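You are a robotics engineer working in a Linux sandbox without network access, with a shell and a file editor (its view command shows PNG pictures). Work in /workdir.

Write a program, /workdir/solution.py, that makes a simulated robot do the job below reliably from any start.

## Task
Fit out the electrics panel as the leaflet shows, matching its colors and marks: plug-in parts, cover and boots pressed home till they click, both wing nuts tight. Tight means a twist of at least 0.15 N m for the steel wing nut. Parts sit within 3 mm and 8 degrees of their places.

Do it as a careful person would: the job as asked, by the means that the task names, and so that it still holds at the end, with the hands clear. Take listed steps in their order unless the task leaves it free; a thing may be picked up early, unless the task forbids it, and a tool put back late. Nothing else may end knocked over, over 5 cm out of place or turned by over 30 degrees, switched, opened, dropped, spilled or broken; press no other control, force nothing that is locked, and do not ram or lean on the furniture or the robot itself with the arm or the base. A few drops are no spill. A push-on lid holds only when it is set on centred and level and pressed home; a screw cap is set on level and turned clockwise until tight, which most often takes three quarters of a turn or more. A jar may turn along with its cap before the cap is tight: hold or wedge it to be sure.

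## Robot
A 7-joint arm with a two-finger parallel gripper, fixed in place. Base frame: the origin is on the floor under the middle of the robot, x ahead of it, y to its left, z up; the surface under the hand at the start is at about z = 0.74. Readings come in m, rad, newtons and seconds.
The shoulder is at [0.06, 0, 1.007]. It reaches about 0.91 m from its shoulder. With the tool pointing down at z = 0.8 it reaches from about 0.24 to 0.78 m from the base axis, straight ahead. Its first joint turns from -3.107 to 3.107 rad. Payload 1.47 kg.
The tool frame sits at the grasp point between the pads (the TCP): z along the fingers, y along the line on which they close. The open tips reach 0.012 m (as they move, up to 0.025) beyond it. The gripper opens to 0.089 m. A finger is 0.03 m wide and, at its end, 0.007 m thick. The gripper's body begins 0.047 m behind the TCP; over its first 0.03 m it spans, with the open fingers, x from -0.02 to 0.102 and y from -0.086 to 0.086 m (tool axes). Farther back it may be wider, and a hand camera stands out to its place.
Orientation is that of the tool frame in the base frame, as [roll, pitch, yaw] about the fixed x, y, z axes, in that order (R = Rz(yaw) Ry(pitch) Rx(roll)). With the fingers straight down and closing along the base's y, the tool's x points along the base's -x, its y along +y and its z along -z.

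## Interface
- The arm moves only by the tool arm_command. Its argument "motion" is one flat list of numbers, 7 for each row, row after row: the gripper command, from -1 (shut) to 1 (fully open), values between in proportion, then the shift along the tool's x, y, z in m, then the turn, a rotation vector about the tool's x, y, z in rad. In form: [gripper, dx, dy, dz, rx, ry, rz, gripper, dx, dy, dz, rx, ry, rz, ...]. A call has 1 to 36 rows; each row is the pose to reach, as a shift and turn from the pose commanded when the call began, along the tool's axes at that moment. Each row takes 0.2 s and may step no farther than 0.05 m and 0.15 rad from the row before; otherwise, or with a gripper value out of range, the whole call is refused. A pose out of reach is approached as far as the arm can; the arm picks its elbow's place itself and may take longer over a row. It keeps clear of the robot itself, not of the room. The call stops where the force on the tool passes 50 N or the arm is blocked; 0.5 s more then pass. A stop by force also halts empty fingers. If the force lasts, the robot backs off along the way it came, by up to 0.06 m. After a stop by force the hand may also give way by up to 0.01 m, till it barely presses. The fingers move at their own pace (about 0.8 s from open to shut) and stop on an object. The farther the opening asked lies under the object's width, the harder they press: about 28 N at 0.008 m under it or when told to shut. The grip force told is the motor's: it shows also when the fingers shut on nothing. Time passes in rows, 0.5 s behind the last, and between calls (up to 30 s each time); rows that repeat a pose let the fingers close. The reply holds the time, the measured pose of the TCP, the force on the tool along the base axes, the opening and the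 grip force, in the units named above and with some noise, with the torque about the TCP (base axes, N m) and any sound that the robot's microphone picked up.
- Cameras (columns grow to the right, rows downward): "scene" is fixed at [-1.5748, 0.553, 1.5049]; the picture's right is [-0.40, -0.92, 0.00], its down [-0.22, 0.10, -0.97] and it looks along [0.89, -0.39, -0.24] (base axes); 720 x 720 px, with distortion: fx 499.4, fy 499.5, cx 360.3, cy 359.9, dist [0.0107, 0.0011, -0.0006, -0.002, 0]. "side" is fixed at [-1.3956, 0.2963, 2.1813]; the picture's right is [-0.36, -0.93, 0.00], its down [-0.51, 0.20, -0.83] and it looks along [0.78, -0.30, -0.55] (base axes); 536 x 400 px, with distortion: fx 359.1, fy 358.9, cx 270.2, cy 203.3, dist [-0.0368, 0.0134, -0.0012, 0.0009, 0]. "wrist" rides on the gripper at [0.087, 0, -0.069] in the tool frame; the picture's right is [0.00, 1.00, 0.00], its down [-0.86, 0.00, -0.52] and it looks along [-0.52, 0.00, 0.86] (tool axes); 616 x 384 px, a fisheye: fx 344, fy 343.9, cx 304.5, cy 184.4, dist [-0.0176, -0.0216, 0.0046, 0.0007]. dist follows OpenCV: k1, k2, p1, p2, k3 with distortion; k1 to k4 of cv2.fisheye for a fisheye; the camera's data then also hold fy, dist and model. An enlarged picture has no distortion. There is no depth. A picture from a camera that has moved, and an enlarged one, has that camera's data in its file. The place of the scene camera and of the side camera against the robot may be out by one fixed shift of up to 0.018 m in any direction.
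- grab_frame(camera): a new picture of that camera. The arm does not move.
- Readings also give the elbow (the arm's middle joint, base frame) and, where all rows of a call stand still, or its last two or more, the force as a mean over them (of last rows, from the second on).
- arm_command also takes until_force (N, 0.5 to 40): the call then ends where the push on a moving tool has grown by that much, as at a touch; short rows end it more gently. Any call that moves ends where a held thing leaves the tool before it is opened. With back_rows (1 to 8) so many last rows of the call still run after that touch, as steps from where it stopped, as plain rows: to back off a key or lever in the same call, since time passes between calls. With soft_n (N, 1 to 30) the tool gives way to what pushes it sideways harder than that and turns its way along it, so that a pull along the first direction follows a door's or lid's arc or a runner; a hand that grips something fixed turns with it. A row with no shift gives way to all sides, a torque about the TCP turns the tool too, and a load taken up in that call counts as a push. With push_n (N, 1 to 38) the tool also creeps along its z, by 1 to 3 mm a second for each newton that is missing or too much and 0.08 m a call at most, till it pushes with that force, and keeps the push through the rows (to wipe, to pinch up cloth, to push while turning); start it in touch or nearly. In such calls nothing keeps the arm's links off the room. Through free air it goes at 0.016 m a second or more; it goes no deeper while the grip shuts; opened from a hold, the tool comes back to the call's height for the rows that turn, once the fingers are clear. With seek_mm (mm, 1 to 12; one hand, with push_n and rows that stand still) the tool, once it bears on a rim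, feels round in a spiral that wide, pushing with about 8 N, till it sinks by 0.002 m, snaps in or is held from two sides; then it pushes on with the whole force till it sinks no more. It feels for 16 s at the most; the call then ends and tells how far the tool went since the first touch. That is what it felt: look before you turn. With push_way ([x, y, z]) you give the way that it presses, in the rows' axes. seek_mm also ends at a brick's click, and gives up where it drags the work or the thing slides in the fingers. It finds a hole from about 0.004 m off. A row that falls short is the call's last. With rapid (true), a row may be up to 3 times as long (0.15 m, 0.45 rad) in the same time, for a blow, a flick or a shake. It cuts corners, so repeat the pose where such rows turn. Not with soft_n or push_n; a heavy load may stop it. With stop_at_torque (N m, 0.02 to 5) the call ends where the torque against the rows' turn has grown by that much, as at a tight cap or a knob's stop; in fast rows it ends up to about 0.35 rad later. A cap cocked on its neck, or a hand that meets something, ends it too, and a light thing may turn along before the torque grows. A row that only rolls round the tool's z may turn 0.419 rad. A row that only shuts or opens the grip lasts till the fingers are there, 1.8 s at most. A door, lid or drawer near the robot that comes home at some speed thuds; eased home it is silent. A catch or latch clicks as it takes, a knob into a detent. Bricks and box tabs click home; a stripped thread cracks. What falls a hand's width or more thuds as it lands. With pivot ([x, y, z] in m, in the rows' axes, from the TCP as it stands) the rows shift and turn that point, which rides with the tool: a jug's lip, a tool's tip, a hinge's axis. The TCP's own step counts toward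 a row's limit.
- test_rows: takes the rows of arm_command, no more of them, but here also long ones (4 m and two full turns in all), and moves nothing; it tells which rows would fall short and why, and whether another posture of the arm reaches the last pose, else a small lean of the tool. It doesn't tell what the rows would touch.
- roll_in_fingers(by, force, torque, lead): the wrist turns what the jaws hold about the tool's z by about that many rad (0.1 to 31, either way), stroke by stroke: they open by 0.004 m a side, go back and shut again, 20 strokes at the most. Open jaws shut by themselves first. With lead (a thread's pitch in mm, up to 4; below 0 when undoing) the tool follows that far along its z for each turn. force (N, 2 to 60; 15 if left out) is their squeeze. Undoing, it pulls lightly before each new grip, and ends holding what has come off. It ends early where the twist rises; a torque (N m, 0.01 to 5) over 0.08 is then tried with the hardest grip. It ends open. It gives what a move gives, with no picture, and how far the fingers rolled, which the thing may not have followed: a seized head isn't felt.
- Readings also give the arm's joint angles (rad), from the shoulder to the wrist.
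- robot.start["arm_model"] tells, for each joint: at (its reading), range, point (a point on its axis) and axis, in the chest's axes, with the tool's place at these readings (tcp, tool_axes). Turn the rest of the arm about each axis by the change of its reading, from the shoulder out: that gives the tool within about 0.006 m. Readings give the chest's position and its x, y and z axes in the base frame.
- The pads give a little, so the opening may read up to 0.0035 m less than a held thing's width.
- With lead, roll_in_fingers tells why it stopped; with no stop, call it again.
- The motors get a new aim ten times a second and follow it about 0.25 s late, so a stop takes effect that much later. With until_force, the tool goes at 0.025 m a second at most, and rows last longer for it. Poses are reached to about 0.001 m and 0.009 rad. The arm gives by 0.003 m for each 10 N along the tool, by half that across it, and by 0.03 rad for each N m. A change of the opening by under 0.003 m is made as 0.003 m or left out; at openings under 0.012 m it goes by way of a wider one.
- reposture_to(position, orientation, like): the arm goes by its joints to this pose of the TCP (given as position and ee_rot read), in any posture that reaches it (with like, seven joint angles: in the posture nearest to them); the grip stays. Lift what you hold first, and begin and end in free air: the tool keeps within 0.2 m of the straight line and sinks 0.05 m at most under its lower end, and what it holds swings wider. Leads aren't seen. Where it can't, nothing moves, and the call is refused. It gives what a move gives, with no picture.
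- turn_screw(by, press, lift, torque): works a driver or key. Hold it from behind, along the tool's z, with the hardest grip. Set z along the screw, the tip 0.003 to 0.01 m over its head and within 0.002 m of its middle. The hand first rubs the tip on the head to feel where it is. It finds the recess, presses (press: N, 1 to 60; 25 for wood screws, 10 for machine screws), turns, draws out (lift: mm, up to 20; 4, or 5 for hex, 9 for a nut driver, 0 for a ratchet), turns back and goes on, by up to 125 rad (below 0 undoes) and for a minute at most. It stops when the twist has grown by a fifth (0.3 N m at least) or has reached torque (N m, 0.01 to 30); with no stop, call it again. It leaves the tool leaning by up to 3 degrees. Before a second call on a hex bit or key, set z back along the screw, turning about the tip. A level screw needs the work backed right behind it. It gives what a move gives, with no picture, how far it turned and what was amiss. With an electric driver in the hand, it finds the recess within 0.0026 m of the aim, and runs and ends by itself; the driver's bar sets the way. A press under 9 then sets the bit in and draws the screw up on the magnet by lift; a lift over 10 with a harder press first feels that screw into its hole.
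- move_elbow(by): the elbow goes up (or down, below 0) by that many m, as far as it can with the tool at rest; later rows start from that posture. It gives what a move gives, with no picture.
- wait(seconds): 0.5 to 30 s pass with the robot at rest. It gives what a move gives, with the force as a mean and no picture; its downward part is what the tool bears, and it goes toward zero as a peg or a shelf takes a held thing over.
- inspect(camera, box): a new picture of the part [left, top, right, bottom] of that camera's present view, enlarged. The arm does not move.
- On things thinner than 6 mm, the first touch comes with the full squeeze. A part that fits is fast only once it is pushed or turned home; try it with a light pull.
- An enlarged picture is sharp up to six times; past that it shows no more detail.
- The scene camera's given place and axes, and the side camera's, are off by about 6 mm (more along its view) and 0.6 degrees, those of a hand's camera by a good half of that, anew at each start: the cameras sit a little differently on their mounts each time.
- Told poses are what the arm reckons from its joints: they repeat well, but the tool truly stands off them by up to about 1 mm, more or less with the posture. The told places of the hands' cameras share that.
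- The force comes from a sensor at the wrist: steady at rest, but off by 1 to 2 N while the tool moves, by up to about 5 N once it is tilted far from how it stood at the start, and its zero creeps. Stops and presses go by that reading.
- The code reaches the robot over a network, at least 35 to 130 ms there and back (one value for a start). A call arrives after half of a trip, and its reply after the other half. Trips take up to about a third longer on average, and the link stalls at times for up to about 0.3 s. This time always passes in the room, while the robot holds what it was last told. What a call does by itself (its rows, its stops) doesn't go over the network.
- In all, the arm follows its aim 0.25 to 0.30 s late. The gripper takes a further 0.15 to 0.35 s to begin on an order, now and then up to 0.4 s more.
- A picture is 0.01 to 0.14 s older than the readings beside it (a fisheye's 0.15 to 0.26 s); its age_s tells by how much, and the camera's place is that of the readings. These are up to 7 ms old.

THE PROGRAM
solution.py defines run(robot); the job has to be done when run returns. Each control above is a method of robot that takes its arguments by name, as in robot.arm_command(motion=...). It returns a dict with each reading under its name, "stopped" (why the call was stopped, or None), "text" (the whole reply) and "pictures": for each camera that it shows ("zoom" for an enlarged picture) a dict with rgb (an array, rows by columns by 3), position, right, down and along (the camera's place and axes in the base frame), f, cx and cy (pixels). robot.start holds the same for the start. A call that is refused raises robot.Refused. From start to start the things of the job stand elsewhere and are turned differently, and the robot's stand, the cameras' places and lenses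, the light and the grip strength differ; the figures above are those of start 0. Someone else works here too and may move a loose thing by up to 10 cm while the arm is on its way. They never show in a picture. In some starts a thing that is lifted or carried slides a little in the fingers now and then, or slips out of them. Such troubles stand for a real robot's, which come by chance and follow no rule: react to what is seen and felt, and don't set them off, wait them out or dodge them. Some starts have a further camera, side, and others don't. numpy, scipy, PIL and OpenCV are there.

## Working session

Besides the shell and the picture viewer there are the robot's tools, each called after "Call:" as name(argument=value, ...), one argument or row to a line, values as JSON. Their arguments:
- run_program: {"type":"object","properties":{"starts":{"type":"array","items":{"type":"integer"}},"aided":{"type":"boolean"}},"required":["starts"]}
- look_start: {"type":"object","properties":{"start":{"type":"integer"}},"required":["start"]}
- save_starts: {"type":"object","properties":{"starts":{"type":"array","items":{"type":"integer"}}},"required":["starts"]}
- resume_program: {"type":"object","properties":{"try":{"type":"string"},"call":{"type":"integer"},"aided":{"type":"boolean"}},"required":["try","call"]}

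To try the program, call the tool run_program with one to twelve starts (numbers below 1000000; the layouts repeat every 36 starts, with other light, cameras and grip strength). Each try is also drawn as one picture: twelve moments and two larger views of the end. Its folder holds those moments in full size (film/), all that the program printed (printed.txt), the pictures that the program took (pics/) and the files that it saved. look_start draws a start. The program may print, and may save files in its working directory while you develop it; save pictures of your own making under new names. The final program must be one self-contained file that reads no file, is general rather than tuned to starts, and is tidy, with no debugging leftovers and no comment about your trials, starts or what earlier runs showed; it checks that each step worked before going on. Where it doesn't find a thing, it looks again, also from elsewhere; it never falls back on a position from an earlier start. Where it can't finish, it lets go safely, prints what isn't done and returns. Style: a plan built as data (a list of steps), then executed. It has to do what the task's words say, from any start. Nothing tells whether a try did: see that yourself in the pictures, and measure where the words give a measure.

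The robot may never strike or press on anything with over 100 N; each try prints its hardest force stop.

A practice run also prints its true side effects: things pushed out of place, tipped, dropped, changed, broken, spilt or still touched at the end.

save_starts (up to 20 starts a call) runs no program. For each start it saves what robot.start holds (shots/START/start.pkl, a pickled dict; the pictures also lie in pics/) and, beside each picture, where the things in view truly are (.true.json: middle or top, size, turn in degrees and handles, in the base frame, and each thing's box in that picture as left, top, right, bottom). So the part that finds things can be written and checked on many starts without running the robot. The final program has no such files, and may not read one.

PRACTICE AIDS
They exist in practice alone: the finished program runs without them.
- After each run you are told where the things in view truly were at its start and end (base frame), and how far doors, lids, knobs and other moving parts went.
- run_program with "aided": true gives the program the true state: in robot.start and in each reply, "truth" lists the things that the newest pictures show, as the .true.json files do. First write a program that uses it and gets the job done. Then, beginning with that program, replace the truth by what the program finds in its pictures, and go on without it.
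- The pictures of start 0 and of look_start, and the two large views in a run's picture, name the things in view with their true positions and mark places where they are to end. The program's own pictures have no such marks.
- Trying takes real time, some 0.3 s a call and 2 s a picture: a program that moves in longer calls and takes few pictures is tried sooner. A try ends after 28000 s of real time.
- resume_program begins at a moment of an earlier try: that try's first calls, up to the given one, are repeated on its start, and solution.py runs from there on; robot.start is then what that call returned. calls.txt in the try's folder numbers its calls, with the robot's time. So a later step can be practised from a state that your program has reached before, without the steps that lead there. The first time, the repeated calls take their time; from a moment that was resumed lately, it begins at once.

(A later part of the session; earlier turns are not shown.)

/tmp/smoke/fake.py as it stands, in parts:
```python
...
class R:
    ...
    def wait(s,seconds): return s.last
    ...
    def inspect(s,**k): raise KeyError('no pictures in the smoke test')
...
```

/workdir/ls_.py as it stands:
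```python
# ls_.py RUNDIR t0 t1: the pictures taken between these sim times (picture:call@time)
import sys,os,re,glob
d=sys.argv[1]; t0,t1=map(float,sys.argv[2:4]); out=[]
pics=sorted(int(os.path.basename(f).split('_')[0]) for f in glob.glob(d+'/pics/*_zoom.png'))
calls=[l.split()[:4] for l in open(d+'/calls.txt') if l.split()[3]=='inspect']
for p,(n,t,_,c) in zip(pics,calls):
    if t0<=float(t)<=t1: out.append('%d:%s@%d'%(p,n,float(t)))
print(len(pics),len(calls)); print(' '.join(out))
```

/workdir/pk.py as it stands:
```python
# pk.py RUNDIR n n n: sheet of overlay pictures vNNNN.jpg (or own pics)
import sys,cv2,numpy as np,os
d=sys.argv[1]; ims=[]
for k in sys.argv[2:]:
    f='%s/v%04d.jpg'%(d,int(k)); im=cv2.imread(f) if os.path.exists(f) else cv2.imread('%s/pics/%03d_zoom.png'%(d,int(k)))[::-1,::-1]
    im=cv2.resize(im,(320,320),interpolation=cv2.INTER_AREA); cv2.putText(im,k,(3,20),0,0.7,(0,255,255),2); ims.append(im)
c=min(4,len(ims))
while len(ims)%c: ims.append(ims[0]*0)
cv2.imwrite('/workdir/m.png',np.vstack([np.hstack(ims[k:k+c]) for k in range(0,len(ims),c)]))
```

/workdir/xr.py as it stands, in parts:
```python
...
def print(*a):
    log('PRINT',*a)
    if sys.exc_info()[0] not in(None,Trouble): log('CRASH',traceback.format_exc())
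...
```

View /workdir/m1.png

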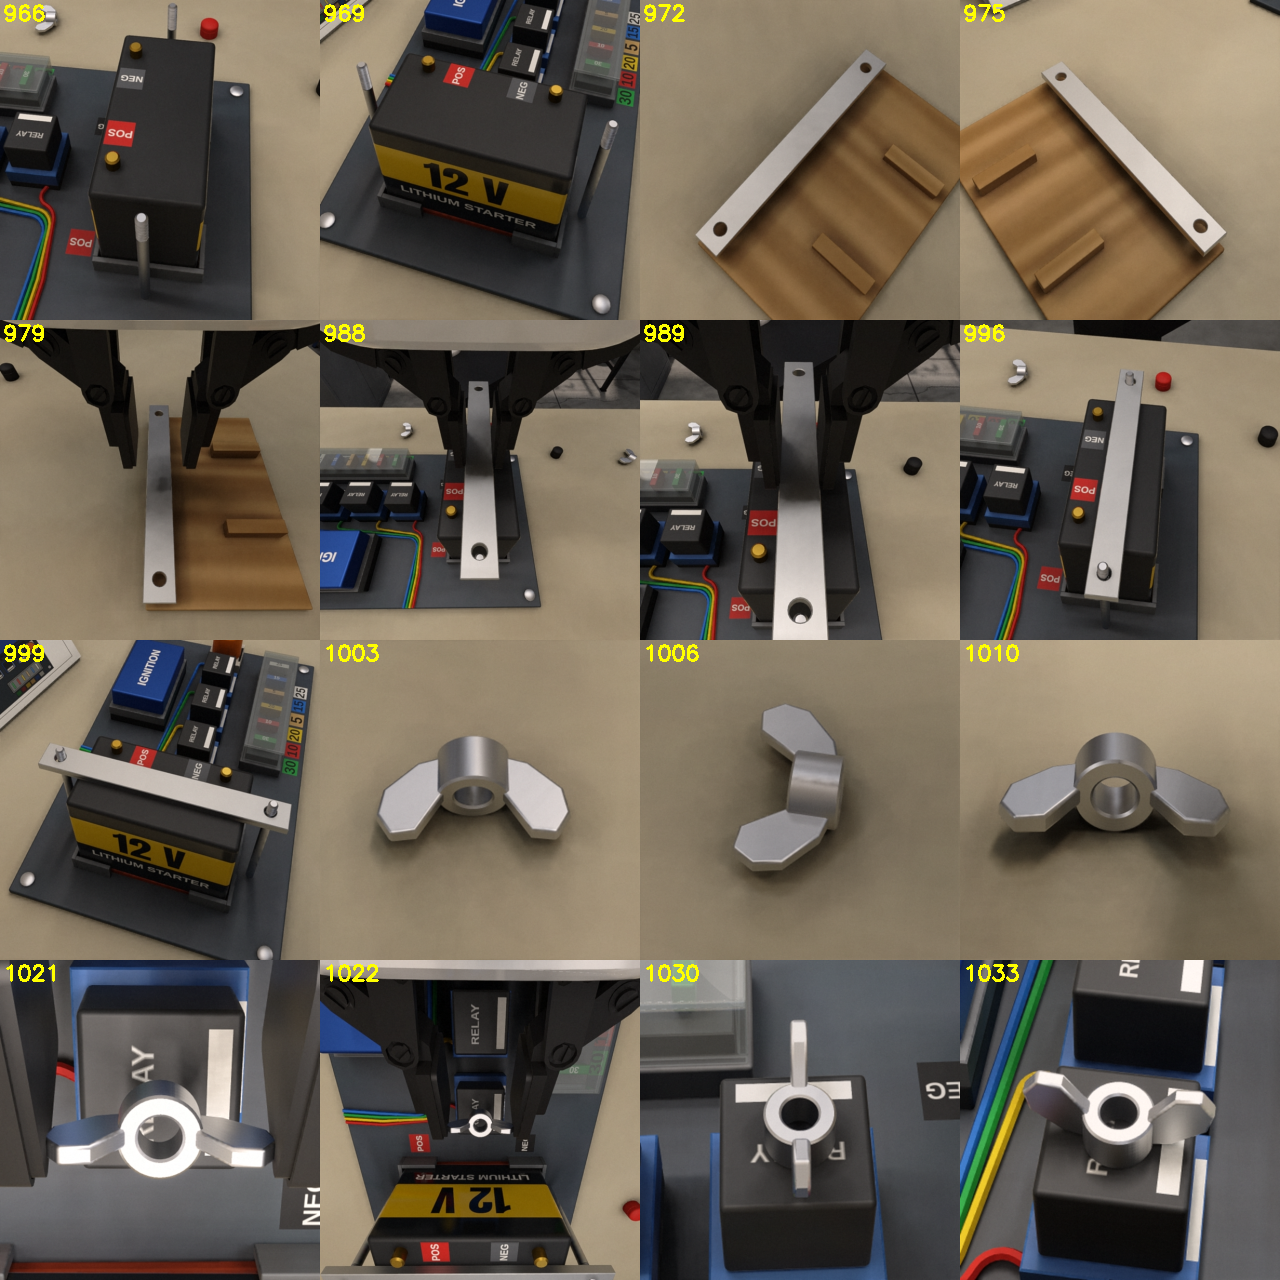

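```bash
cd /workdir; python3 pk.py runs/059_start285 1046 1047 1100 1103 1107 1123 1126 1130 1140 1141 1148 1151 1155 1166 1167 1191 1192 1324 1341 1342; cp m.png m1.png
```

```text
(no output)
```

View /workdir/m1.png

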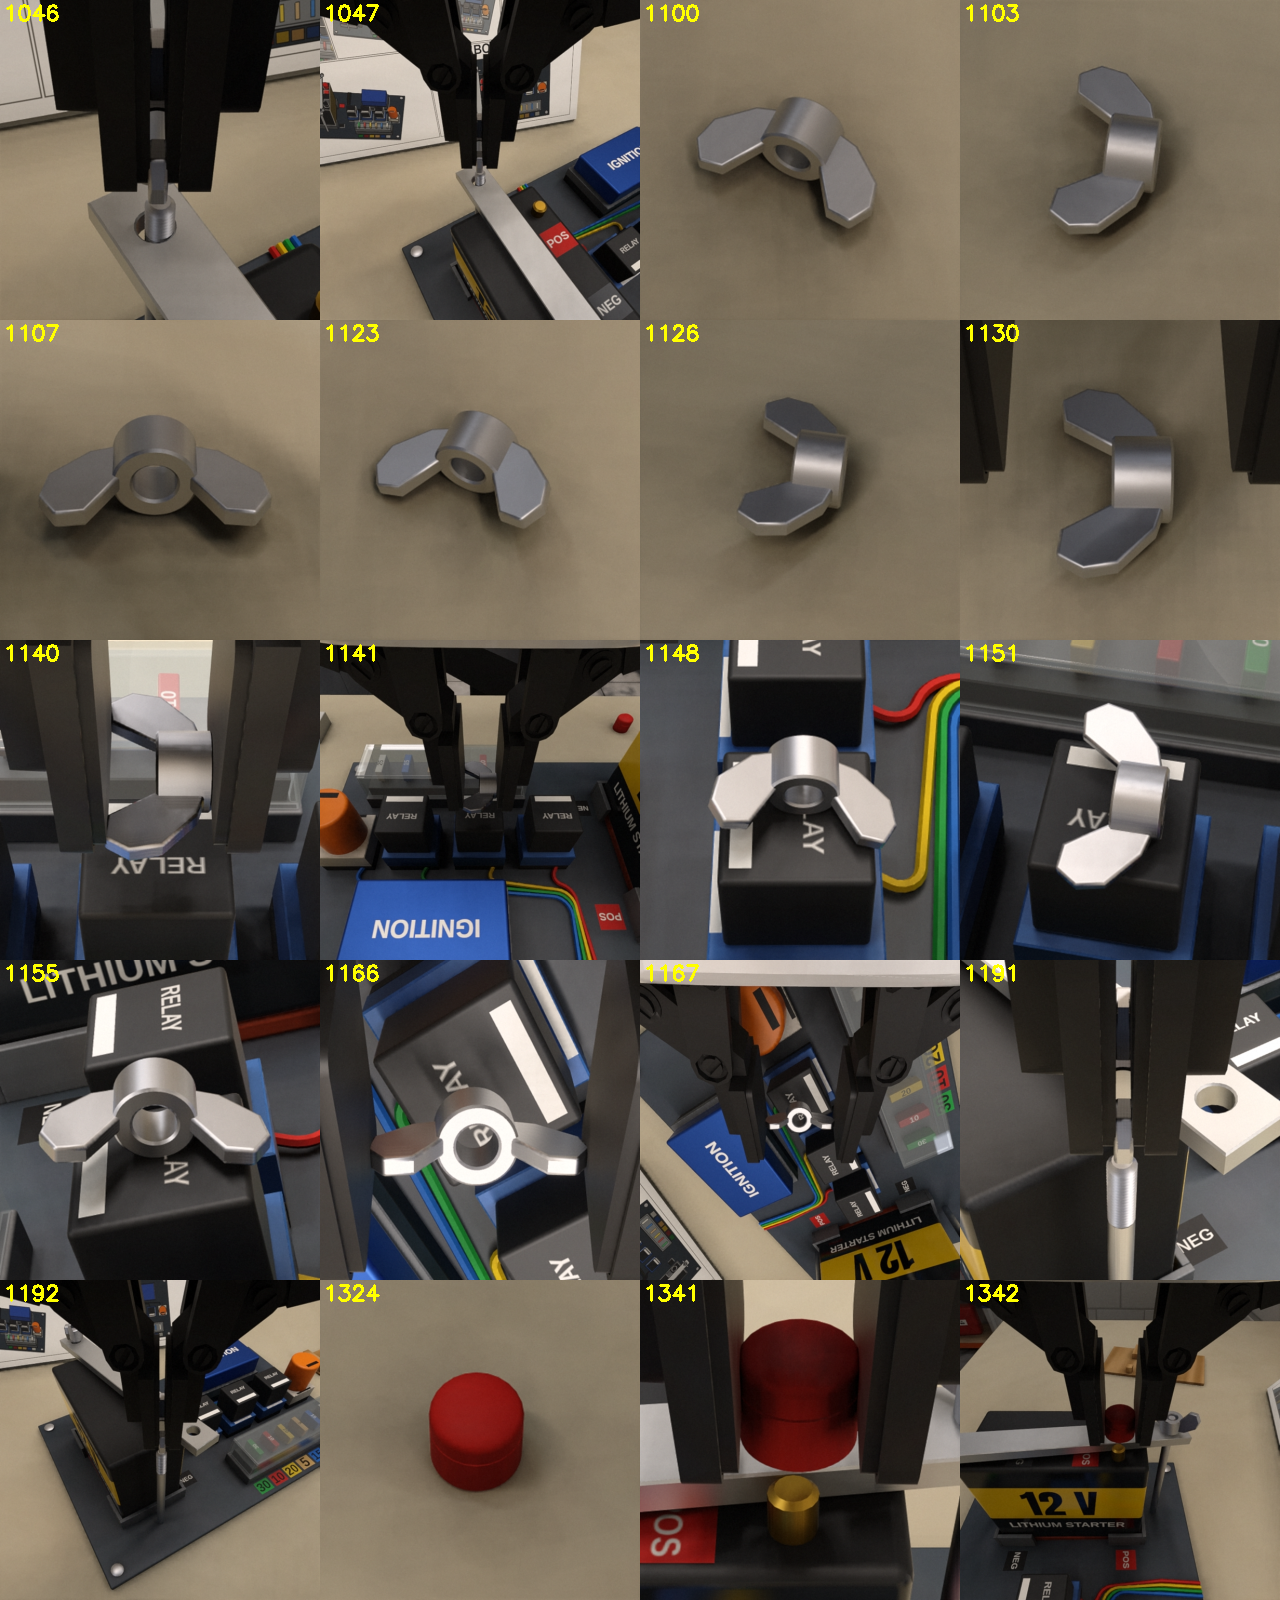

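```bash
cd /workdir; python3 ls_.py runs/059_start278 1500 2500; python3 ls_.py runs/059_start279 1200 3800
```

```text
453 453
990:935@1511 991:936@1512 998:943@1520 1002:946@1524 1005:949@1528 1014:958@1541 1015:959@1541 1022:966@1552 1025:969@1556 1029:973@1565 1038:982@1578 1039:983@1579 1057:1001@1601 1061:1004@1605 1065:1008@1612 1074:1017@1626 1075:1018@1626 1096:1039@1659 1099:1042@1663 1103:1046@1670 1112:1055@1684 1113:1056@1685 1121:1063@1693 1124:1066@1697 1127:1069@1701 1130:1072@1705 1135:1077@1710 1144:1086@1723 1145:1087@1724 1153:1095@1733 1156:1098@1737 1159:1101@1742 1162:1104@1746 1166:1108@1752 1175:1117@1765 1176:1118@1766 1183:1125@1776 1187:1128@1779 1190:1131@1784 1193:1134@1788 1197:1138@1799 1206:1147@1811 1207:1148@1812 1214:1155@1821 1217:1158@1825 1221:1162@1831 1231:1172@1844 1232:1173@1845 1239:1180@1853 1242:1183@1857 1246:1187@1867 1256:1196@1878 1257:1197@1879 1309:1248@1978 1312:1251@1982 1316:1255@1989 1325:1264@2003 1326:1265@2004 1334:1273@2015 1337:1276@2019 1341:1280@2030 1349:1288@2039 1352:1291@2043 1355:1294@2054 1358:1297@2058 1362:1300@2092 1365:1303@2095 1368:1306@2105 1371:1309@2108 1374:1312@2118 1377:1315@2122 1380:1318@2131 1383:1321@2136 1386:1324@2169 1389:1327@2173 1392:1330@2183 1395:1333@2186 1398:1336@2196 1401:1339@2200 1405:1342@2208 1408:1345@2211 1411:1348@2214 1414:1351@2218 1417:1354@2220 1420:1357@2224 1423:1360@2227 1426:1363@2231 1429:1366@2234 1432:1369@2238 1435:1372@2272 1438:1375@2276 1441:1378@2284 1444:1381@2288 1447:1384@2297 1450:1387@2300 1462:1398@2350 1465:1401@2354 1468:1404@2363 1471:1407@2368 1474:1410@2402 1477:1413@2405 1480:1416@2416 1483:1419@2419 1486:1422@2428 1489:1425@2432 1492:1428@2435 1495:1431@2439 1498:1434@2441 1501:1437@2444 1504:1440@2447 1507:1443@2450 1510:1446@2453 1514:1449@2457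 1517:1452@2491 1520:1455@2495
416 416
846:794@1200 849:797@1204 860:806@1218 861:807@1218 871:817@1232 874:820@1235 878:824@1243 887:833@1255 888:834@1255 905:850@1274 908:853@1278 911:856@1285 914:859@1289 918:863@1294 927:872@1306 928:873@1306 935:880@1318 938:883@1322 941:886@1326 951:895@1339 952:896@1340 963:906@1354 966:909@1357 970:913@1370 979:922@1382 980:923@1382 998:941@1402 1001:944@1407 1006:948@1415 1015:957@1428 1016:958@1428 1038:980@1460 1041:983@1464 1045:987@1470 1054:996@1482 1055:997@1483 1064:1005@1494 1067:1008@1498 1070:1011@1502 1073:1014@1505 1078:1019@1511 1087:1028@1525 1090:1031@1529 1093:1034@1539 1096:1037@1544 1100:1040@1578 1103:1043@1582 1115:1055@1609 1118:1058@1612 1129:1069@1633 1132:1072@1636 1143:1083@1656 1146:1086@1660 1158:1097@1687 1161:1100@1691 1164:1103@1699 1167:1106@1704 1170:1109@1737 1173:1112@1741 1177:1115@1751 1180:1118@1755 1184:1122@1765 1187:1125@1769 1190:1128@1772 1193:1131@1776 1196:1134@1778 1199:1137@1782 1202:1140@1784 1205:1143@1788 1208:1146@1792 1211:1149@1794 1214:1152@1828 1217:1155@1832 1220:1158@1841 1224:1161@1844 1228:1165@1854 1231:1168@1859 1242:1179@1878 1245:1182@1882 1256:1193@1907 1259:1196@1910 1262:1199@1920 1265:1202@1923 1268:1205@1934 1271:1208@1938 1275:1211@1971 1278:1214@1975 1281:1217@1982 1284:1220@1986 1287:1223@1995 1290:1226@1998 1293:1229@2008 1296:1232@2011 1299:1235@2015 1302:1238@2018 1305:1241@2022 1308:1244@2025 1311:1247@2029 1314:1250@2033 1317:1253@2035 1320:1256@2038 1323:1259@2071 1326:1262@2073 1330:1265@2081 1333:1268@2085 1336:1271@2094 1339:1274@2097 1350:1285@2120 1353:1288@2124 1364:1299@2150 1367:1302@2154 1376:1311@2171 1379:1314@2175 1391:1325@2200 1394:1328@2204 1406:1340@2226 1409:1343@2230 1419:1353@2249 1422:1356@2253 1425:1359@2262 1428:1362@2266 1431:1365@2300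 1434:1368@2303 1438:1371@2313 1441:1374@2316 1452:1385@2337 1455:1388@2341 1467:1400@2362 1470:1403@2366 1481:1414@2392 1484:1417@2396 1496:1429@2423 1499:1432@2426 1511:1443@2446 1514:1446@2449 1525:1457@2469 1528:1460@2473 1531:1463@2481 1534:1466@2485 1543:1475@2503 1546:1478@2506 1556:1488@2528 1559:1491@2531 1570:1502@2551 1573:1505@2555 1584:1515@2573 1587:1518@2577 1596:1527@2594 1599:1530@2598 1610:1541@2618 1613:1544@2622 1616:1547@2630 1619:1550@2633 1629:1560@2652 1632:1563@2656 1643:1574@2676 1646:1577@2680 1657:1587@2699 1660:1590@2702 1671:1601@2725 1674:1604@2728 1685:1615@2748 1688:1618@2752 1698:1628@2770 1701:1631@2773 1704:1634@2782 1707:1637@2786 1716:1646@2803 1719:1649@2807 1730:1660@2830 1733:1663@2833 1745:1674@2854 1748:1677@2857 1759:1688@2880 1762:1691@2883 1765:1694@2893 1768:1697@2898 1771:1700@2931 1774:1703@2935 1777:1706@2943 1780:1709@2947 1791:1720@2965 1794:1723@2969 1805:1734@2990 1809:1737@2994 1812:1740@3001 1815:1743@3005 1826:1754@3023 1829:1757@3026 1839:1767@3043 1842:1770@3047 1845:1773@3055 1848:1776@3060 1851:1779@3096 1854:1782@3100 1857:1785@3110 1860:1788@3114 1871:1799@3136 1874:1802@3140 1877:1805@3149 1881:1808@3154 1884:1811@3187 1887:1814@3191 1890:1817@3201 1893:1820@3204 1896:1823@3213 1899:1826@3218 1903:1830@3228 1906:1833@3232 1909:1836@3235 1912:1839@3239 1915:1842@3241 1918:1845@3245 1921:1848@3248 1924:1851@3252 1927:1854@3256 1930:1857@3258 1933:1860@3292 1936:1863@3296 1939:1866@3304 1942:1869@3307 1946:1873@3316 1949:1876@3318 1960:1886@3340 1963:1889@3344 1966:1892@3353 1969:1895@3358 1972:1898@3391 1975:1901@3395 1978:1904@3402 1981:1907@3405 1984:1910@3413 1987:1913@3417 1990:1916@3420 1993:1919@3424 1996:1922@3426 1999:1925@3430 2002:1928@3433 2005:1931@3436 2008:1934@3439 2011:1937@3442 2014:1940@3476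 2017:1943@3480 2020:1946@3488 2023:1949@3490 2029:1955@3502 2033:1958@3507 2043:1968@3529 2046:1971@3532 2049:1974@3539 2052:1977@3544 2055:1980@3577 2058:1983@3581 2061:1986@3589 2064:1989@3593 2068:1993@3602 2071:1996@3606 2074:1999@3609 2077:2002@3613 2080:2005@3616 2083:2008@3620 2086:2011@3623 2089:2014@3627 2092:2017@3630 2095:2020@3633 2098:2023@3667 2101:2026@3672 2105:2030@3683 2108:2033@3686 2113:2037@3697 2116:2040@3701
```

View /workdir/runs/059_start278/film.png

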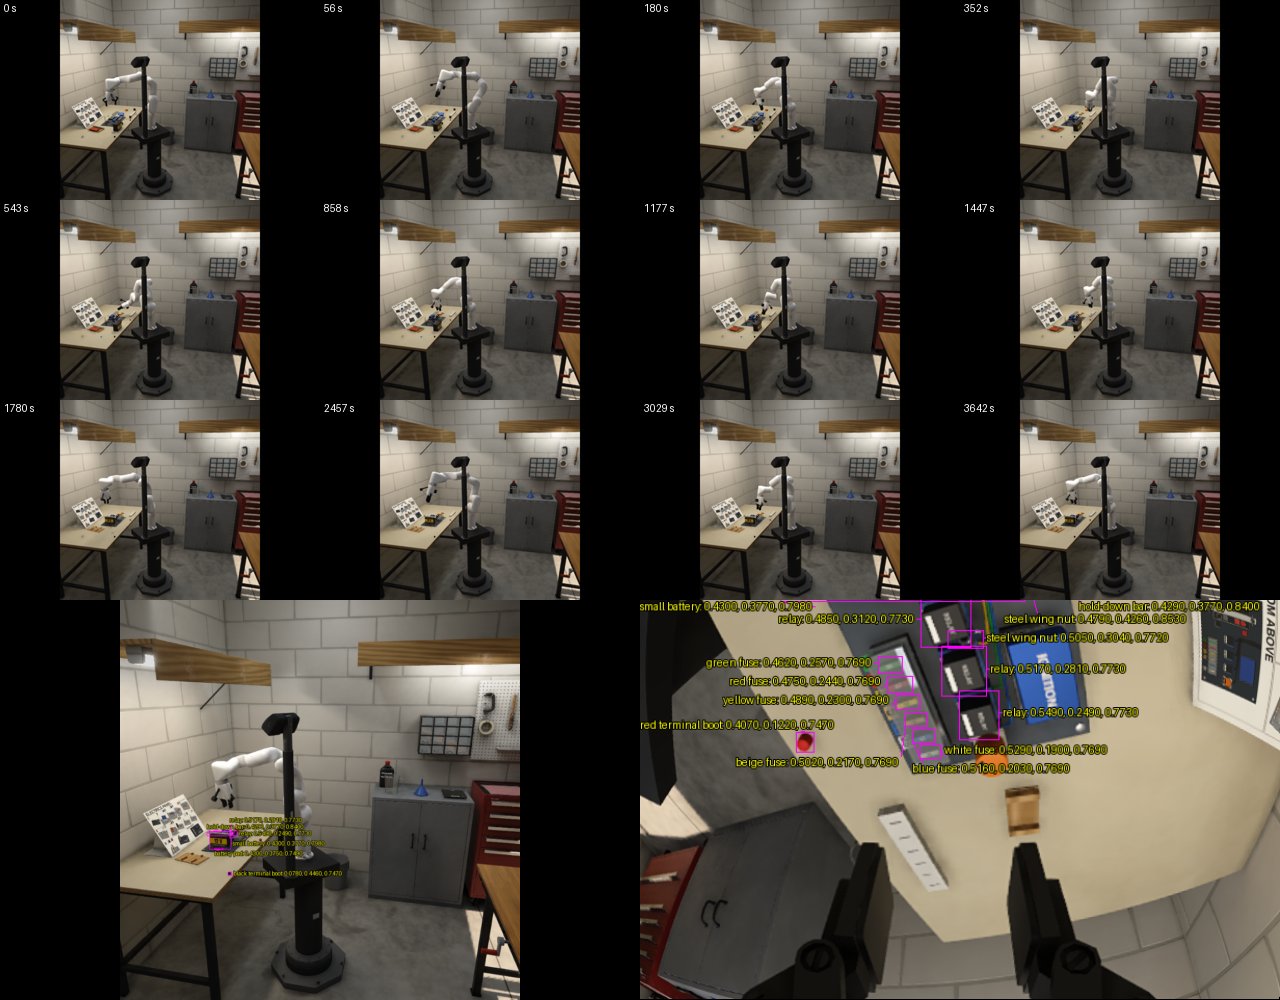

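```bash
cd /workdir; python3 pk.py runs/059_start278 1316 1325 1326 1334 1337 1341 1349 1352 1355 1358 1362 1365; cp m.png m1.png;  sed -n '1255,1292p' runs/059_start278/calls.txt | awk '{printf "%s:%s:%s ",$1,$2,substr($4,1,3)}'; python3 pk.py runs/059_start279 1070 1073 1078 1087 1090 1093 1096 1100 1103 1115 1118 1129; cp m.png m2.png; sed -n '1019,1032p' runs/059_start279/calls.txt | awk '{printf "%s:%s:%s ",$1,$2,substr($4,1,3)}'
```

```text
1255:1989.7:ins 1256:1990.7:arm 1257:1992.5:arm 1258:1994.0:arm 1259:1995.2:arm 1260:1996.8:arm 1261:2000.8:rep 1262:2002.3:arm 1263:2003.4:wai 1264:2003.5:ins 1265:2004.2:ins 1266:2005.6:arm 1267:2007.5:arm 1268:2009.0:arm 1269:2010.2:arm 1270:2011.1:arm 1271:2014.7:rep 1272:2015.8:wai 1273:2015.9:ins 1274:2018.5:rep 1275:2019.6:wai 1276:2019.7:ins 1277:2027.1:arm 1278:2029.3:rep 1279:2030.5:wai 1280:2030.6:ins 1281:2031.5:arm 1282:2033.4:arm 1283:2035.1:arm 1284:2036.3:arm 1285:2036.8:arm 1286:2038.2:rep 1287:2039.3:wai 1288:2039.5:ins 1289:2042.1:rep 1290:2043.2:wai 1291:2043.3:ins 1292:2052.8:rep 1019:1511.8:ins 1020:1512.8:arm 1021:1514.6:arm 1022:1516.2:arm 1023:1517.4:arm 1024:1519.2:arm 1025:1522.1:rep 1026:1524.0:rep 1027:1525.1:wai 1028:1525.1:ins 1029:1527.8:rep 1030:1528.9:wai 1031:1529.0:ins 1032:1538.5:rep 
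```

View /workdir/m1.png

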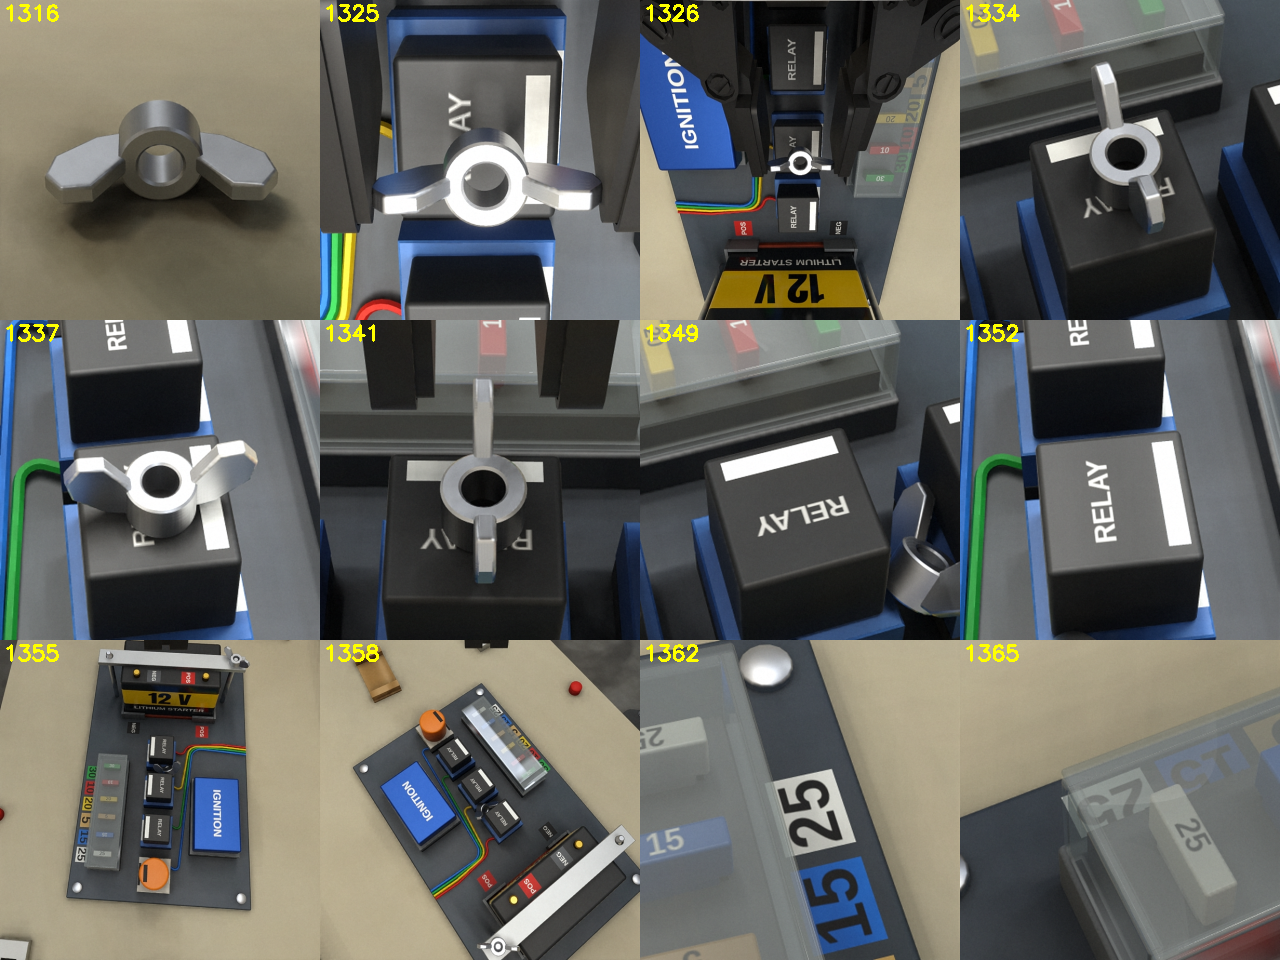

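View /workdir/m2.png

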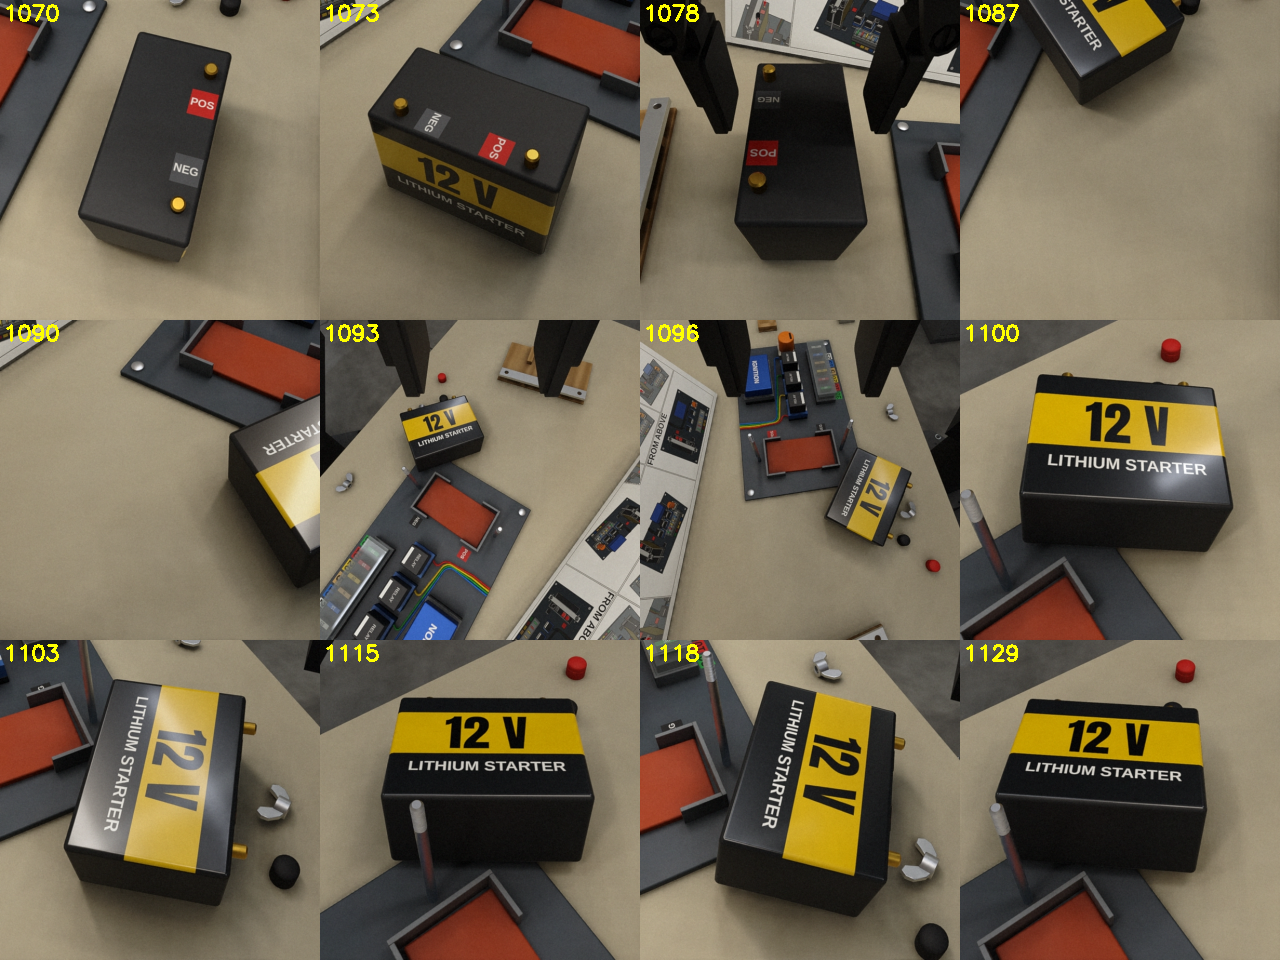

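```bash
cd /workdir; cat > solution.py <<'E'
import numpy as np
def run(robot):
    s = robot.start
    for k in ('t', 'position', 'ee_rot', 'joint angles', 'ft_force', 'torque', 'finger_gap', 'stopped', 'text'):
        print(k, s.get(k))
    robot.grab_frame(camera='wrist')
    robot.inspect(camera='scene', box=[130, 380, 290, 540])
    r = robot.wait(seconds=1)
    print(r['position'], r['ee_rot'], r['ft_force'])
E
cat mk.py; cat xr.py
```

```text
# mk.py "script body" [state.pkl]
import glob,sys,base64,textwrap
s=''.join(open(f).read() for f in sorted(glob.glob('/workdir/src/[0-9]*.py')))
st=base64.b64encode(open(sys.argv[2],'rb').read()).decode() if len(sys.argv)>2 else ''
body=open(sys.argv[1]).read() if sys.argv[1].endswith('.py') else sys.argv[1]
s+='\n\nSTATE=%r\n'%st+open('/workdir/xr.py').read()+'def script(j):\n    a,b,h=j.arm,j.bench,j.hands\n'+textwrap.indent(body,'    ')+'\n'
open('/workdir/solution.py','w').write(s); compile(s,'solution.py','exec')
# dev harness: logging, overlays, snapshots
import pickle,time,base64,traceback,sys,resource
np.set_printoptions(precision=2,suppress=True,linewidth=200)
class Dev:
    limit=5000; calls=0; views=[]; n=0; job=None; t0=0; lines=[]; all={}
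def log(*a):
    with open('log.txt','a') as f: f.write(' '.join(map(str,a))+'\n')
def show(T): return 'p%s r%s'%(T[:3,3].round(1),(Rotation.from_matrix(T[:3,:3]).as_euler('xyz')/DEG).round(1))
def local(T):
    P=Dev.job.bench.panel.pose
    return T if P is None else inverse(P)@T
def desc(T): return 'L%d%s'%(round(np.arccos(np.clip(-T[2,2],-1,1))/DEG),'u' if T[2,0]>0.02 else 'd' if T[2,0]<-0.02 else '')+(' R%d'%(np.arcsin(T[2,1])/DEG) if abs(T[2,1])>0.05 else '')
class Proxy:
    def __init__(s,robot,start): s.r=robot; s.Refused=robot.Refused; s.start=start
    def __getattr__(s,n):
        def f(**k):
            if time.time()-Dev.t0>Dev.limit: raise TimeoutError('dev time limit')
            try: o=getattr(s.r,n)(**k)
            except s.Refused as e:
                log('   REFUSED',n,e,Dev.job.arm.joints.round(2),np.round(k.get('like',0),2)); raise
            Dev.calls+=1
            if n=='inspect':
                Dev.truth=o.get('truth')
                for t in Dev.truth or (): Dev.all[t['name'],tuple(t['centre'])]=t
            if n!='inspect' and (n!='wait' or 'heard' in o['text']) and Dev.job:
                p=carry(local(np.eye(4)),np.array(o['position'])*1000); kk={a:b for a,b in k.items() if a not in('motion','position','orientation','like')}
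                snd=' '.join(l for l in o['text'].split('\n') if l.startswith('heard'))
                log('   #%d t%.0f %s%s %s p%s F%s M%s g%.1f %s %s'%(Dev.calls,o['t'],n[:3],len(k.get('motion',()))//7 or '',kk or '',p.round(1),np.round(o['ft_force'],1),np.round(o['torque'],2),o['finger_gap']*1000,str(o['stopped'] or '').replace('the force on the tool changed by as much as was asked','FORCE').split('; the commanded')[0][:140],snd))
                with open('text.txt','a') as g: g.write('# %d %s\n'%(Dev.calls,o['text']))
            return o
        return f
_rating=rating
def rating(kind,T,views,others=(),play=0.8):
    m=_rating(kind,T,views,others,play)
    for v in views:
        fits=v.__dict__.setdefault('fits',{})
        if m>=fits.get(id(kind),(-1,))[0]: fits[id(kind)]=(m,kind,T,others)
    return m
_view=Bench.view
def view(self,points,margin):
    flush(True); v=_view(self,points,margin); v.no=Dev.calls; v.tool=self.arm.pose; v.gap=self.arm.gap; Dev.views.append(v); return v
Bench.view=view
def flush(dead=False):
    names={id(k):n for n,k in KINDS.items()}; keep=[]
    for v in Dev.views:
        if dead and sys.getrefcount(v)>3: keep.append(v); continue
        im=np.ascontiguousarray(v.rgb.astype(np.uint8)[:,:,::-1]); tx=[]
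        for m,kind,T,others in getattr(v,'fits',{}).values():
            p,px,n,o=v.edges(kind.shape,T,others); tx.append('%s %.2f'%(names[id(kind)][:9],m))
            for q,k in zip(px,o): cv2.circle(im,tuple(np.round(q*8).astype(int)),8,(255,0,255) if k else (0,255,0),-1,cv2.LINE_AA,3)
        im=im[::-1,::-1].copy(); cv2.putText(im,'; '.join(tx[:3]),(3,im.shape[0]-8),0,0.6,(0,255,255),2)
        cv2.imwrite('v%04d.jpg'%v.no,im,[cv2.IMWRITE_JPEG_QUALITY,90])
        pickle.dump(dict(rgb=v.rgb.astype(np.uint8),position=v.told[:3,3]/1000,right=v.told[:3,0],down=v.told[:3,1],along=v.told[:3,2],f=v.focal,cx=v.centre[0],cy=v.centre[1],tool=v.tool,gap=v.gap,fits=[(m,names[id(k)],T) for m,k,T,o in getattr(v,'fits',{}).values()]),open('v%04d.pkl'%v.no,'wb'))
    Dev.views=keep
def brief(x):
    if isinstance(x,Thing): return x.name+(' '+show(local(x.pose)) if x.pose is not None else '')
    if isinstance(x,Move): return 'move %.1f w%.0f -> %s %s'%(x.cost,x.width,desc(x.spot.pose@x.hold),show(local(x.spot.pose))) if x.spot else 'NO MOVE'
    if isinstance(x,Drag): return 'drag %s %s g%d way %s'%(desc(x.hand),show(local(x.hand)),x.gap,(x.way@Dev.job.bench.panel.pose[:3,:3]).round())
    if isinstance(x,np.ndarray) and x.shape==(4,4): return show(local(x))
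    if isinstance(x,(Fit,Tighten)): return x.part
    if isinstance(x,Spot): return 'spot'
    if isinstance(x,tuple): return '('+', '.join(map(brief,x))+')'
    if isinstance(x,list): return '[%d]'%len(x)
    if isinstance(x,(float,np.floating)): return '%.2f'%x
    return str(x)[:60]
NAMES={'battery pad':'pad','small battery':'battery','hold-down bar':'bar','steel wing nut':'wing nut','red terminal boot':'red boot','black terminal boot':'black boot','fuse cover':'cover','pad rest':'rest','unit rest':'cradle','fuse strip':'rack'}
def true(thing,T):
    m=carry(T,thing.shape.middle); c=[t for t in getattr(Dev,'truth',None) or () if NAMES.get(t['name'],t['name'])==thing.name]
    if not c: return ''
    t=min(c,key=lambda t:np.linalg.norm(np.array(t['centre'])*1000-m)); return 'TRUE%s tilt%s'%((np.array(t['centre'])*1000-m).round(1),t['tilt'])
def trace(cls,names):
    for n in names.split():
        if not hasattr(cls,n): continue
        def w(self,*a,_f=getattr(cls,n),_n=n,**k):
            before=[x.name if isinstance(x,Thing) else '' for x in a[:1]]; h=Dev.job.hands; s0=h.seating; t=time.process_time()
            try: o=_f(self,*a,**k)
            except Trouble as e:
                log(_n,'TROUBLE',e); raise
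            ex=''
            if _n=='examine': ex=show(local(a[0].pose))
            if _n=='take': ex='pick '+desc(Dev.job.arm.pose)
            if _n=='bring': c=a[0]; ex='in-hand change '+show(shift(carry(h.seating,h.load.shape.middle)-carry(s0,h.load.shape.middle))@spin(rotvec(h.seating@inverse(s0))))
            if _n=='bring': ex+=' '+true(h.load,Dev.job.arm.pose@h.seating)
            if _n=='examine': ex+=' '+true(a[0],a[0].pose)
            log('%s(%s) -> %s %s cpu%.1f'%(_n,', '.join(before),brief(o),ex,time.process_time()-t))
            if _n in('take','bring'): snapshot(_n)
            return o
        setattr(cls,n,w)
trace(Bench,'examine search overlook'); trace(Planner,'next_move aside'); trace(Hands,'take bring lower press recover drag'); trace(Wrench,'start tighten')
def snapshot(tag=''):
    j=Dev.job; a=j.arm; h=j.hands; flush()
    st={k:v for k,v in a.robot.start.items() if k!='pictures' and k!='truth'}
    st['pictures']={'wrist':dict(a.lens,rgb=None)}
    pickle.dump(dict(start=st,mount=a.mount,opening=a.opening,aim=a.aim,tint=j.bench.tint,things=[(t.name,t.pose,t.fixed) for t in j.bench.things],calls=Dev.calls,
        hands=(j.bench.things.index(h.load) if h.load else None,h.seating,h.width),posture=h.posture,truth=Dev.all,handled=[t.handled for t in j.bench.things]),open('state%d.pkl'%Dev.calls,'wb'))
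    if tag not in('take','bring'): log('=== snapshot',Dev.calls,tag,'t %.0f real %.0f cpu %.0f MB %.0f'%(a.reply['t'],time.time()-Dev.t0,time.process_time(),resource.getrusage(0).ru_maxrss/1e3))
def begin(robot):
    Dev.t0=time.time()
    if not STATE:
        Dev.job=Job(Proxy(robot,robot.start)); return Dev.job
    S=pickle.loads(base64.b64decode(STATE)); S['start']['pictures']['wrist']['rgb']=np.zeros((384,616,3),np.uint8)
    j=Dev.job=Job(Proxy(robot,S['start'])); a=j.arm; b=j.bench; Dev.calls=S['calls']
    a.read(robot.start); a.aim=S.get('aim',a.pose); a.mount,a.opening,b.tint=S['mount'],S['opening'],S['tint']
    b.things=[]
    for n,T,f in S['things']:
        t=Thing(n,T); t.fixed=t.handled=f; b.things.append(t)
    for t,f in zip(b.things,S.get('handled',())): t.handled=f; t.enough=LIKELY if f else SURE
    b.panel=b.things[0]; k,j.hands.seating,j.hands.width=S['hands']; j.hands.load=None if k is None else b.things[k]; j.hands.posture=S.get('posture')
    return j
def run(robot):
    j=begin(robot)
    try: script(j)
    except Exception: log(traceback.format_exc())
    try: snapshot('end')
    except Exception: log(traceback.format_exc())
Job.persist.__kwdefaults__['tries']=6
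def steps(j,ks):
    for k in ks:
        try: j.do(PLAN[k])
        except Trouble as e: log('STEP FAILED',k,PLAN[k][0],e); return
        snapshot('after step %d %s'%(k,PLAN[k][0]))
def prep(j):
    j.persist(j.prepare); snapshot('prepared'); Dev.truth=list(Dev.all.values()); log('    mount',show(j.arm.mount),show(j.bench.panel.pose))
    for t in j.bench.things: log('   ',brief(t),true(t,t.pose) if t.pose is not None else 'MISSING')
def whole(j):
    prep(j)
    steps(j,range(len(PLAN)))
    j.hands.withdraw()
def print(*a):
    log('PRINT',*a)
    if sys.exc_info()[0] not in(None,Trouble): log('CRASH',traceback.format_exc())
def drops(j,names,ks):
    rng=np.random.default_rng(int(abs(j.arm.robot.start['position'][0]+j.arm.robot.start['position'][1])*1e6)); todo=list(names); h=j.hands; a=j.arm; _c=h.carry_to
    def carry_to(target):
        if h.load.name in todo and Dev.armed:
            todo.remove(h.load.name); goal=target@inverse(h.seating); load=[moved(h.load.shape.cases,h.seating)]
            start,stops=a.route(goal,j.bench.obstacles(),load); a.line(start,step=30)
            f=rng.uniform(0.1,0.8); q=a.joints+f*(stops[0]-a.joints); a.reposture(q,goal)
            way=unit((goal-a.aim)[:3,3]*(1,1,0)); a.line(raised(a.aim,8)); a.line(raised(a.aim,6)@spin(rng.normal(size=3)*(0.1,0.12,0)))
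            old=a.opening; a.opening=h.width+14; log('DROP',h.load.name,show(local(a.pose@h.seating)))
            a.line(shift(50*way+20*Z)@a.aim,step=17); a.grip(old); h.feel()
        _c(target)
    h.carry_to=carry_to; Dev.armed=False
    prep(j); steps(j,[0]); Dev.armed=True
    for k in ks: steps(j,[k])
    j.hands.withdraw()
```

Call:
resume_program(
  try="059_start285",
  call=1044,
  aided=true,
)

```text
start 285: the program ran to its end; ended at 1569 s after 3 calls; force stops 0; side effects: panel battery is still touched; panel nut0 is still touched; panel bar is still touched; picture: runs/060_start285/film.png
truly, at the start (base frame, m): battery pad middle [0.172, 0.717, 0.758], turned -59.0 degrees; small battery middle [0.247, 0.553, 0.786], turned -5.0 degrees; hold-down bar middle [0.207, 0.661, 0.758], turned -59.0 degrees; steel wing nut middle [0.09, 0.512, 0.746], turned 1.0 degrees; red terminal boot middle [0.193, 0.318, 0.747], turned -121.0 degrees; steel wing nut middle [0.3, 0.217, 0.746], turned 49.0 degrees; black terminal boot middle [0.162, 0.427, 0.747], turned 73.0 degrees; red fuse middle [0.315, 0.124, 0.743], turned -50.0 degrees; blue fuse middle [0.562, 0.056, 0.743], turned -103.0 degrees; yellow fuse middle [0.24, 0.25, 0.743], turned -75.0 degrees; white fuse middle [0.361, 0.176, 0.743], turned -17.0 degrees; relay middle [0.532, 0.116, 0.754], turned -166.0 degrees; relay middle [0.641, 0.085, 0.754], turned 92.0 degrees; relay middle [0.59, 0.294, 0.754], turned 160.0 degrees; flasher middle [0.669, 0.33, 0.755], turned 173.0 degrees; ignition unit middle [0.696, 0.156, 0.754], turned 11.0 degrees
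truly, at the end (base frame, m): battery pad middle [0.324, 0.411, 0.749], turned 135.0 degrees; small battery middle [0.328, 0.409, 0.801], turned -45.0 degrees; hold-down bar middle [0.336, 0.405, 0.859], turned -36.0 degrees; steel wing nut middle [0.266, 0.416, 0.844], turned 106.0 degrees; red terminal boot middle [0.193, 0.318, 0.747], turned -121.0 degrees; steel wing nut middle [0.373, 0.461, 0.853], turned -168.0 degrees; black terminal boot middle [0.162, 0.427, 0.747], turned 73.0 degrees; red fuse middle [0.369, 0.279, 0.771], turned 135.0 degrees; blue fuse middle [0.497, 0.028, 0.754], turned -45.0 degrees; yellow fuse middle [0.452, 0.164, 0.749], turned -113.0 degrees; white fuse middle [0.502, 0.024, 0.763], turned 135.0 degrees; green fuse middle [0.356, 0.292, 0.769], turned -45.0 degrees; relay middle [0.443, 0.284, 0.773], turned -45.0 degrees; relay middle [0.379, 0.348, 0.773], turned -45.0 degrees; flasher middle [0.474, 0.252, 0.776], turned -45.0 degrees; ignition unit middle [0.474, 0.344, 0.772], turned -45.0 degrees
t 1567.4
position [0.2718, 0.4115, 0.8657]
ee_rot [-2.867, 0.398, 0.379]
joint angles [1.025, 0.251, -0.129, 2.049, 0.524, 1.115, 0.274]
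ft_force [-22.8, 9.7, 13.8]
torque [-0.01, 0.45, -0.32]
finger_gap 0.0339
stopped None
text t: 1567.4
position: [0.2718, 0.4115, 0.8657]
ee_rot: [-2.867, 0.398, 0.379]
ft_force: [-22.8, 9.7, 13.8]
torque: [-0.01, 0.45, -0.32]
finger_gap: 0.0339
finger_force: 23.7
joint angles: [1.025, 0.251, -0.129, 2.049, 0.524, 1.115, 0.274]
elbow: [0.1301, 0.1019, 1.2781]
chest position: [-0.0008, 0.0002, 1.0069]
chest axes: [[1.0, 0.0, 0.0007], [0.0, 1.0, -0.0001], [-0.0007, 0.0001, 1.0]]
[0.2721, 0.4116, 0.8658] [-2.866, 0.398, 0.379] [-22.3, 9.8, 13.4]
```

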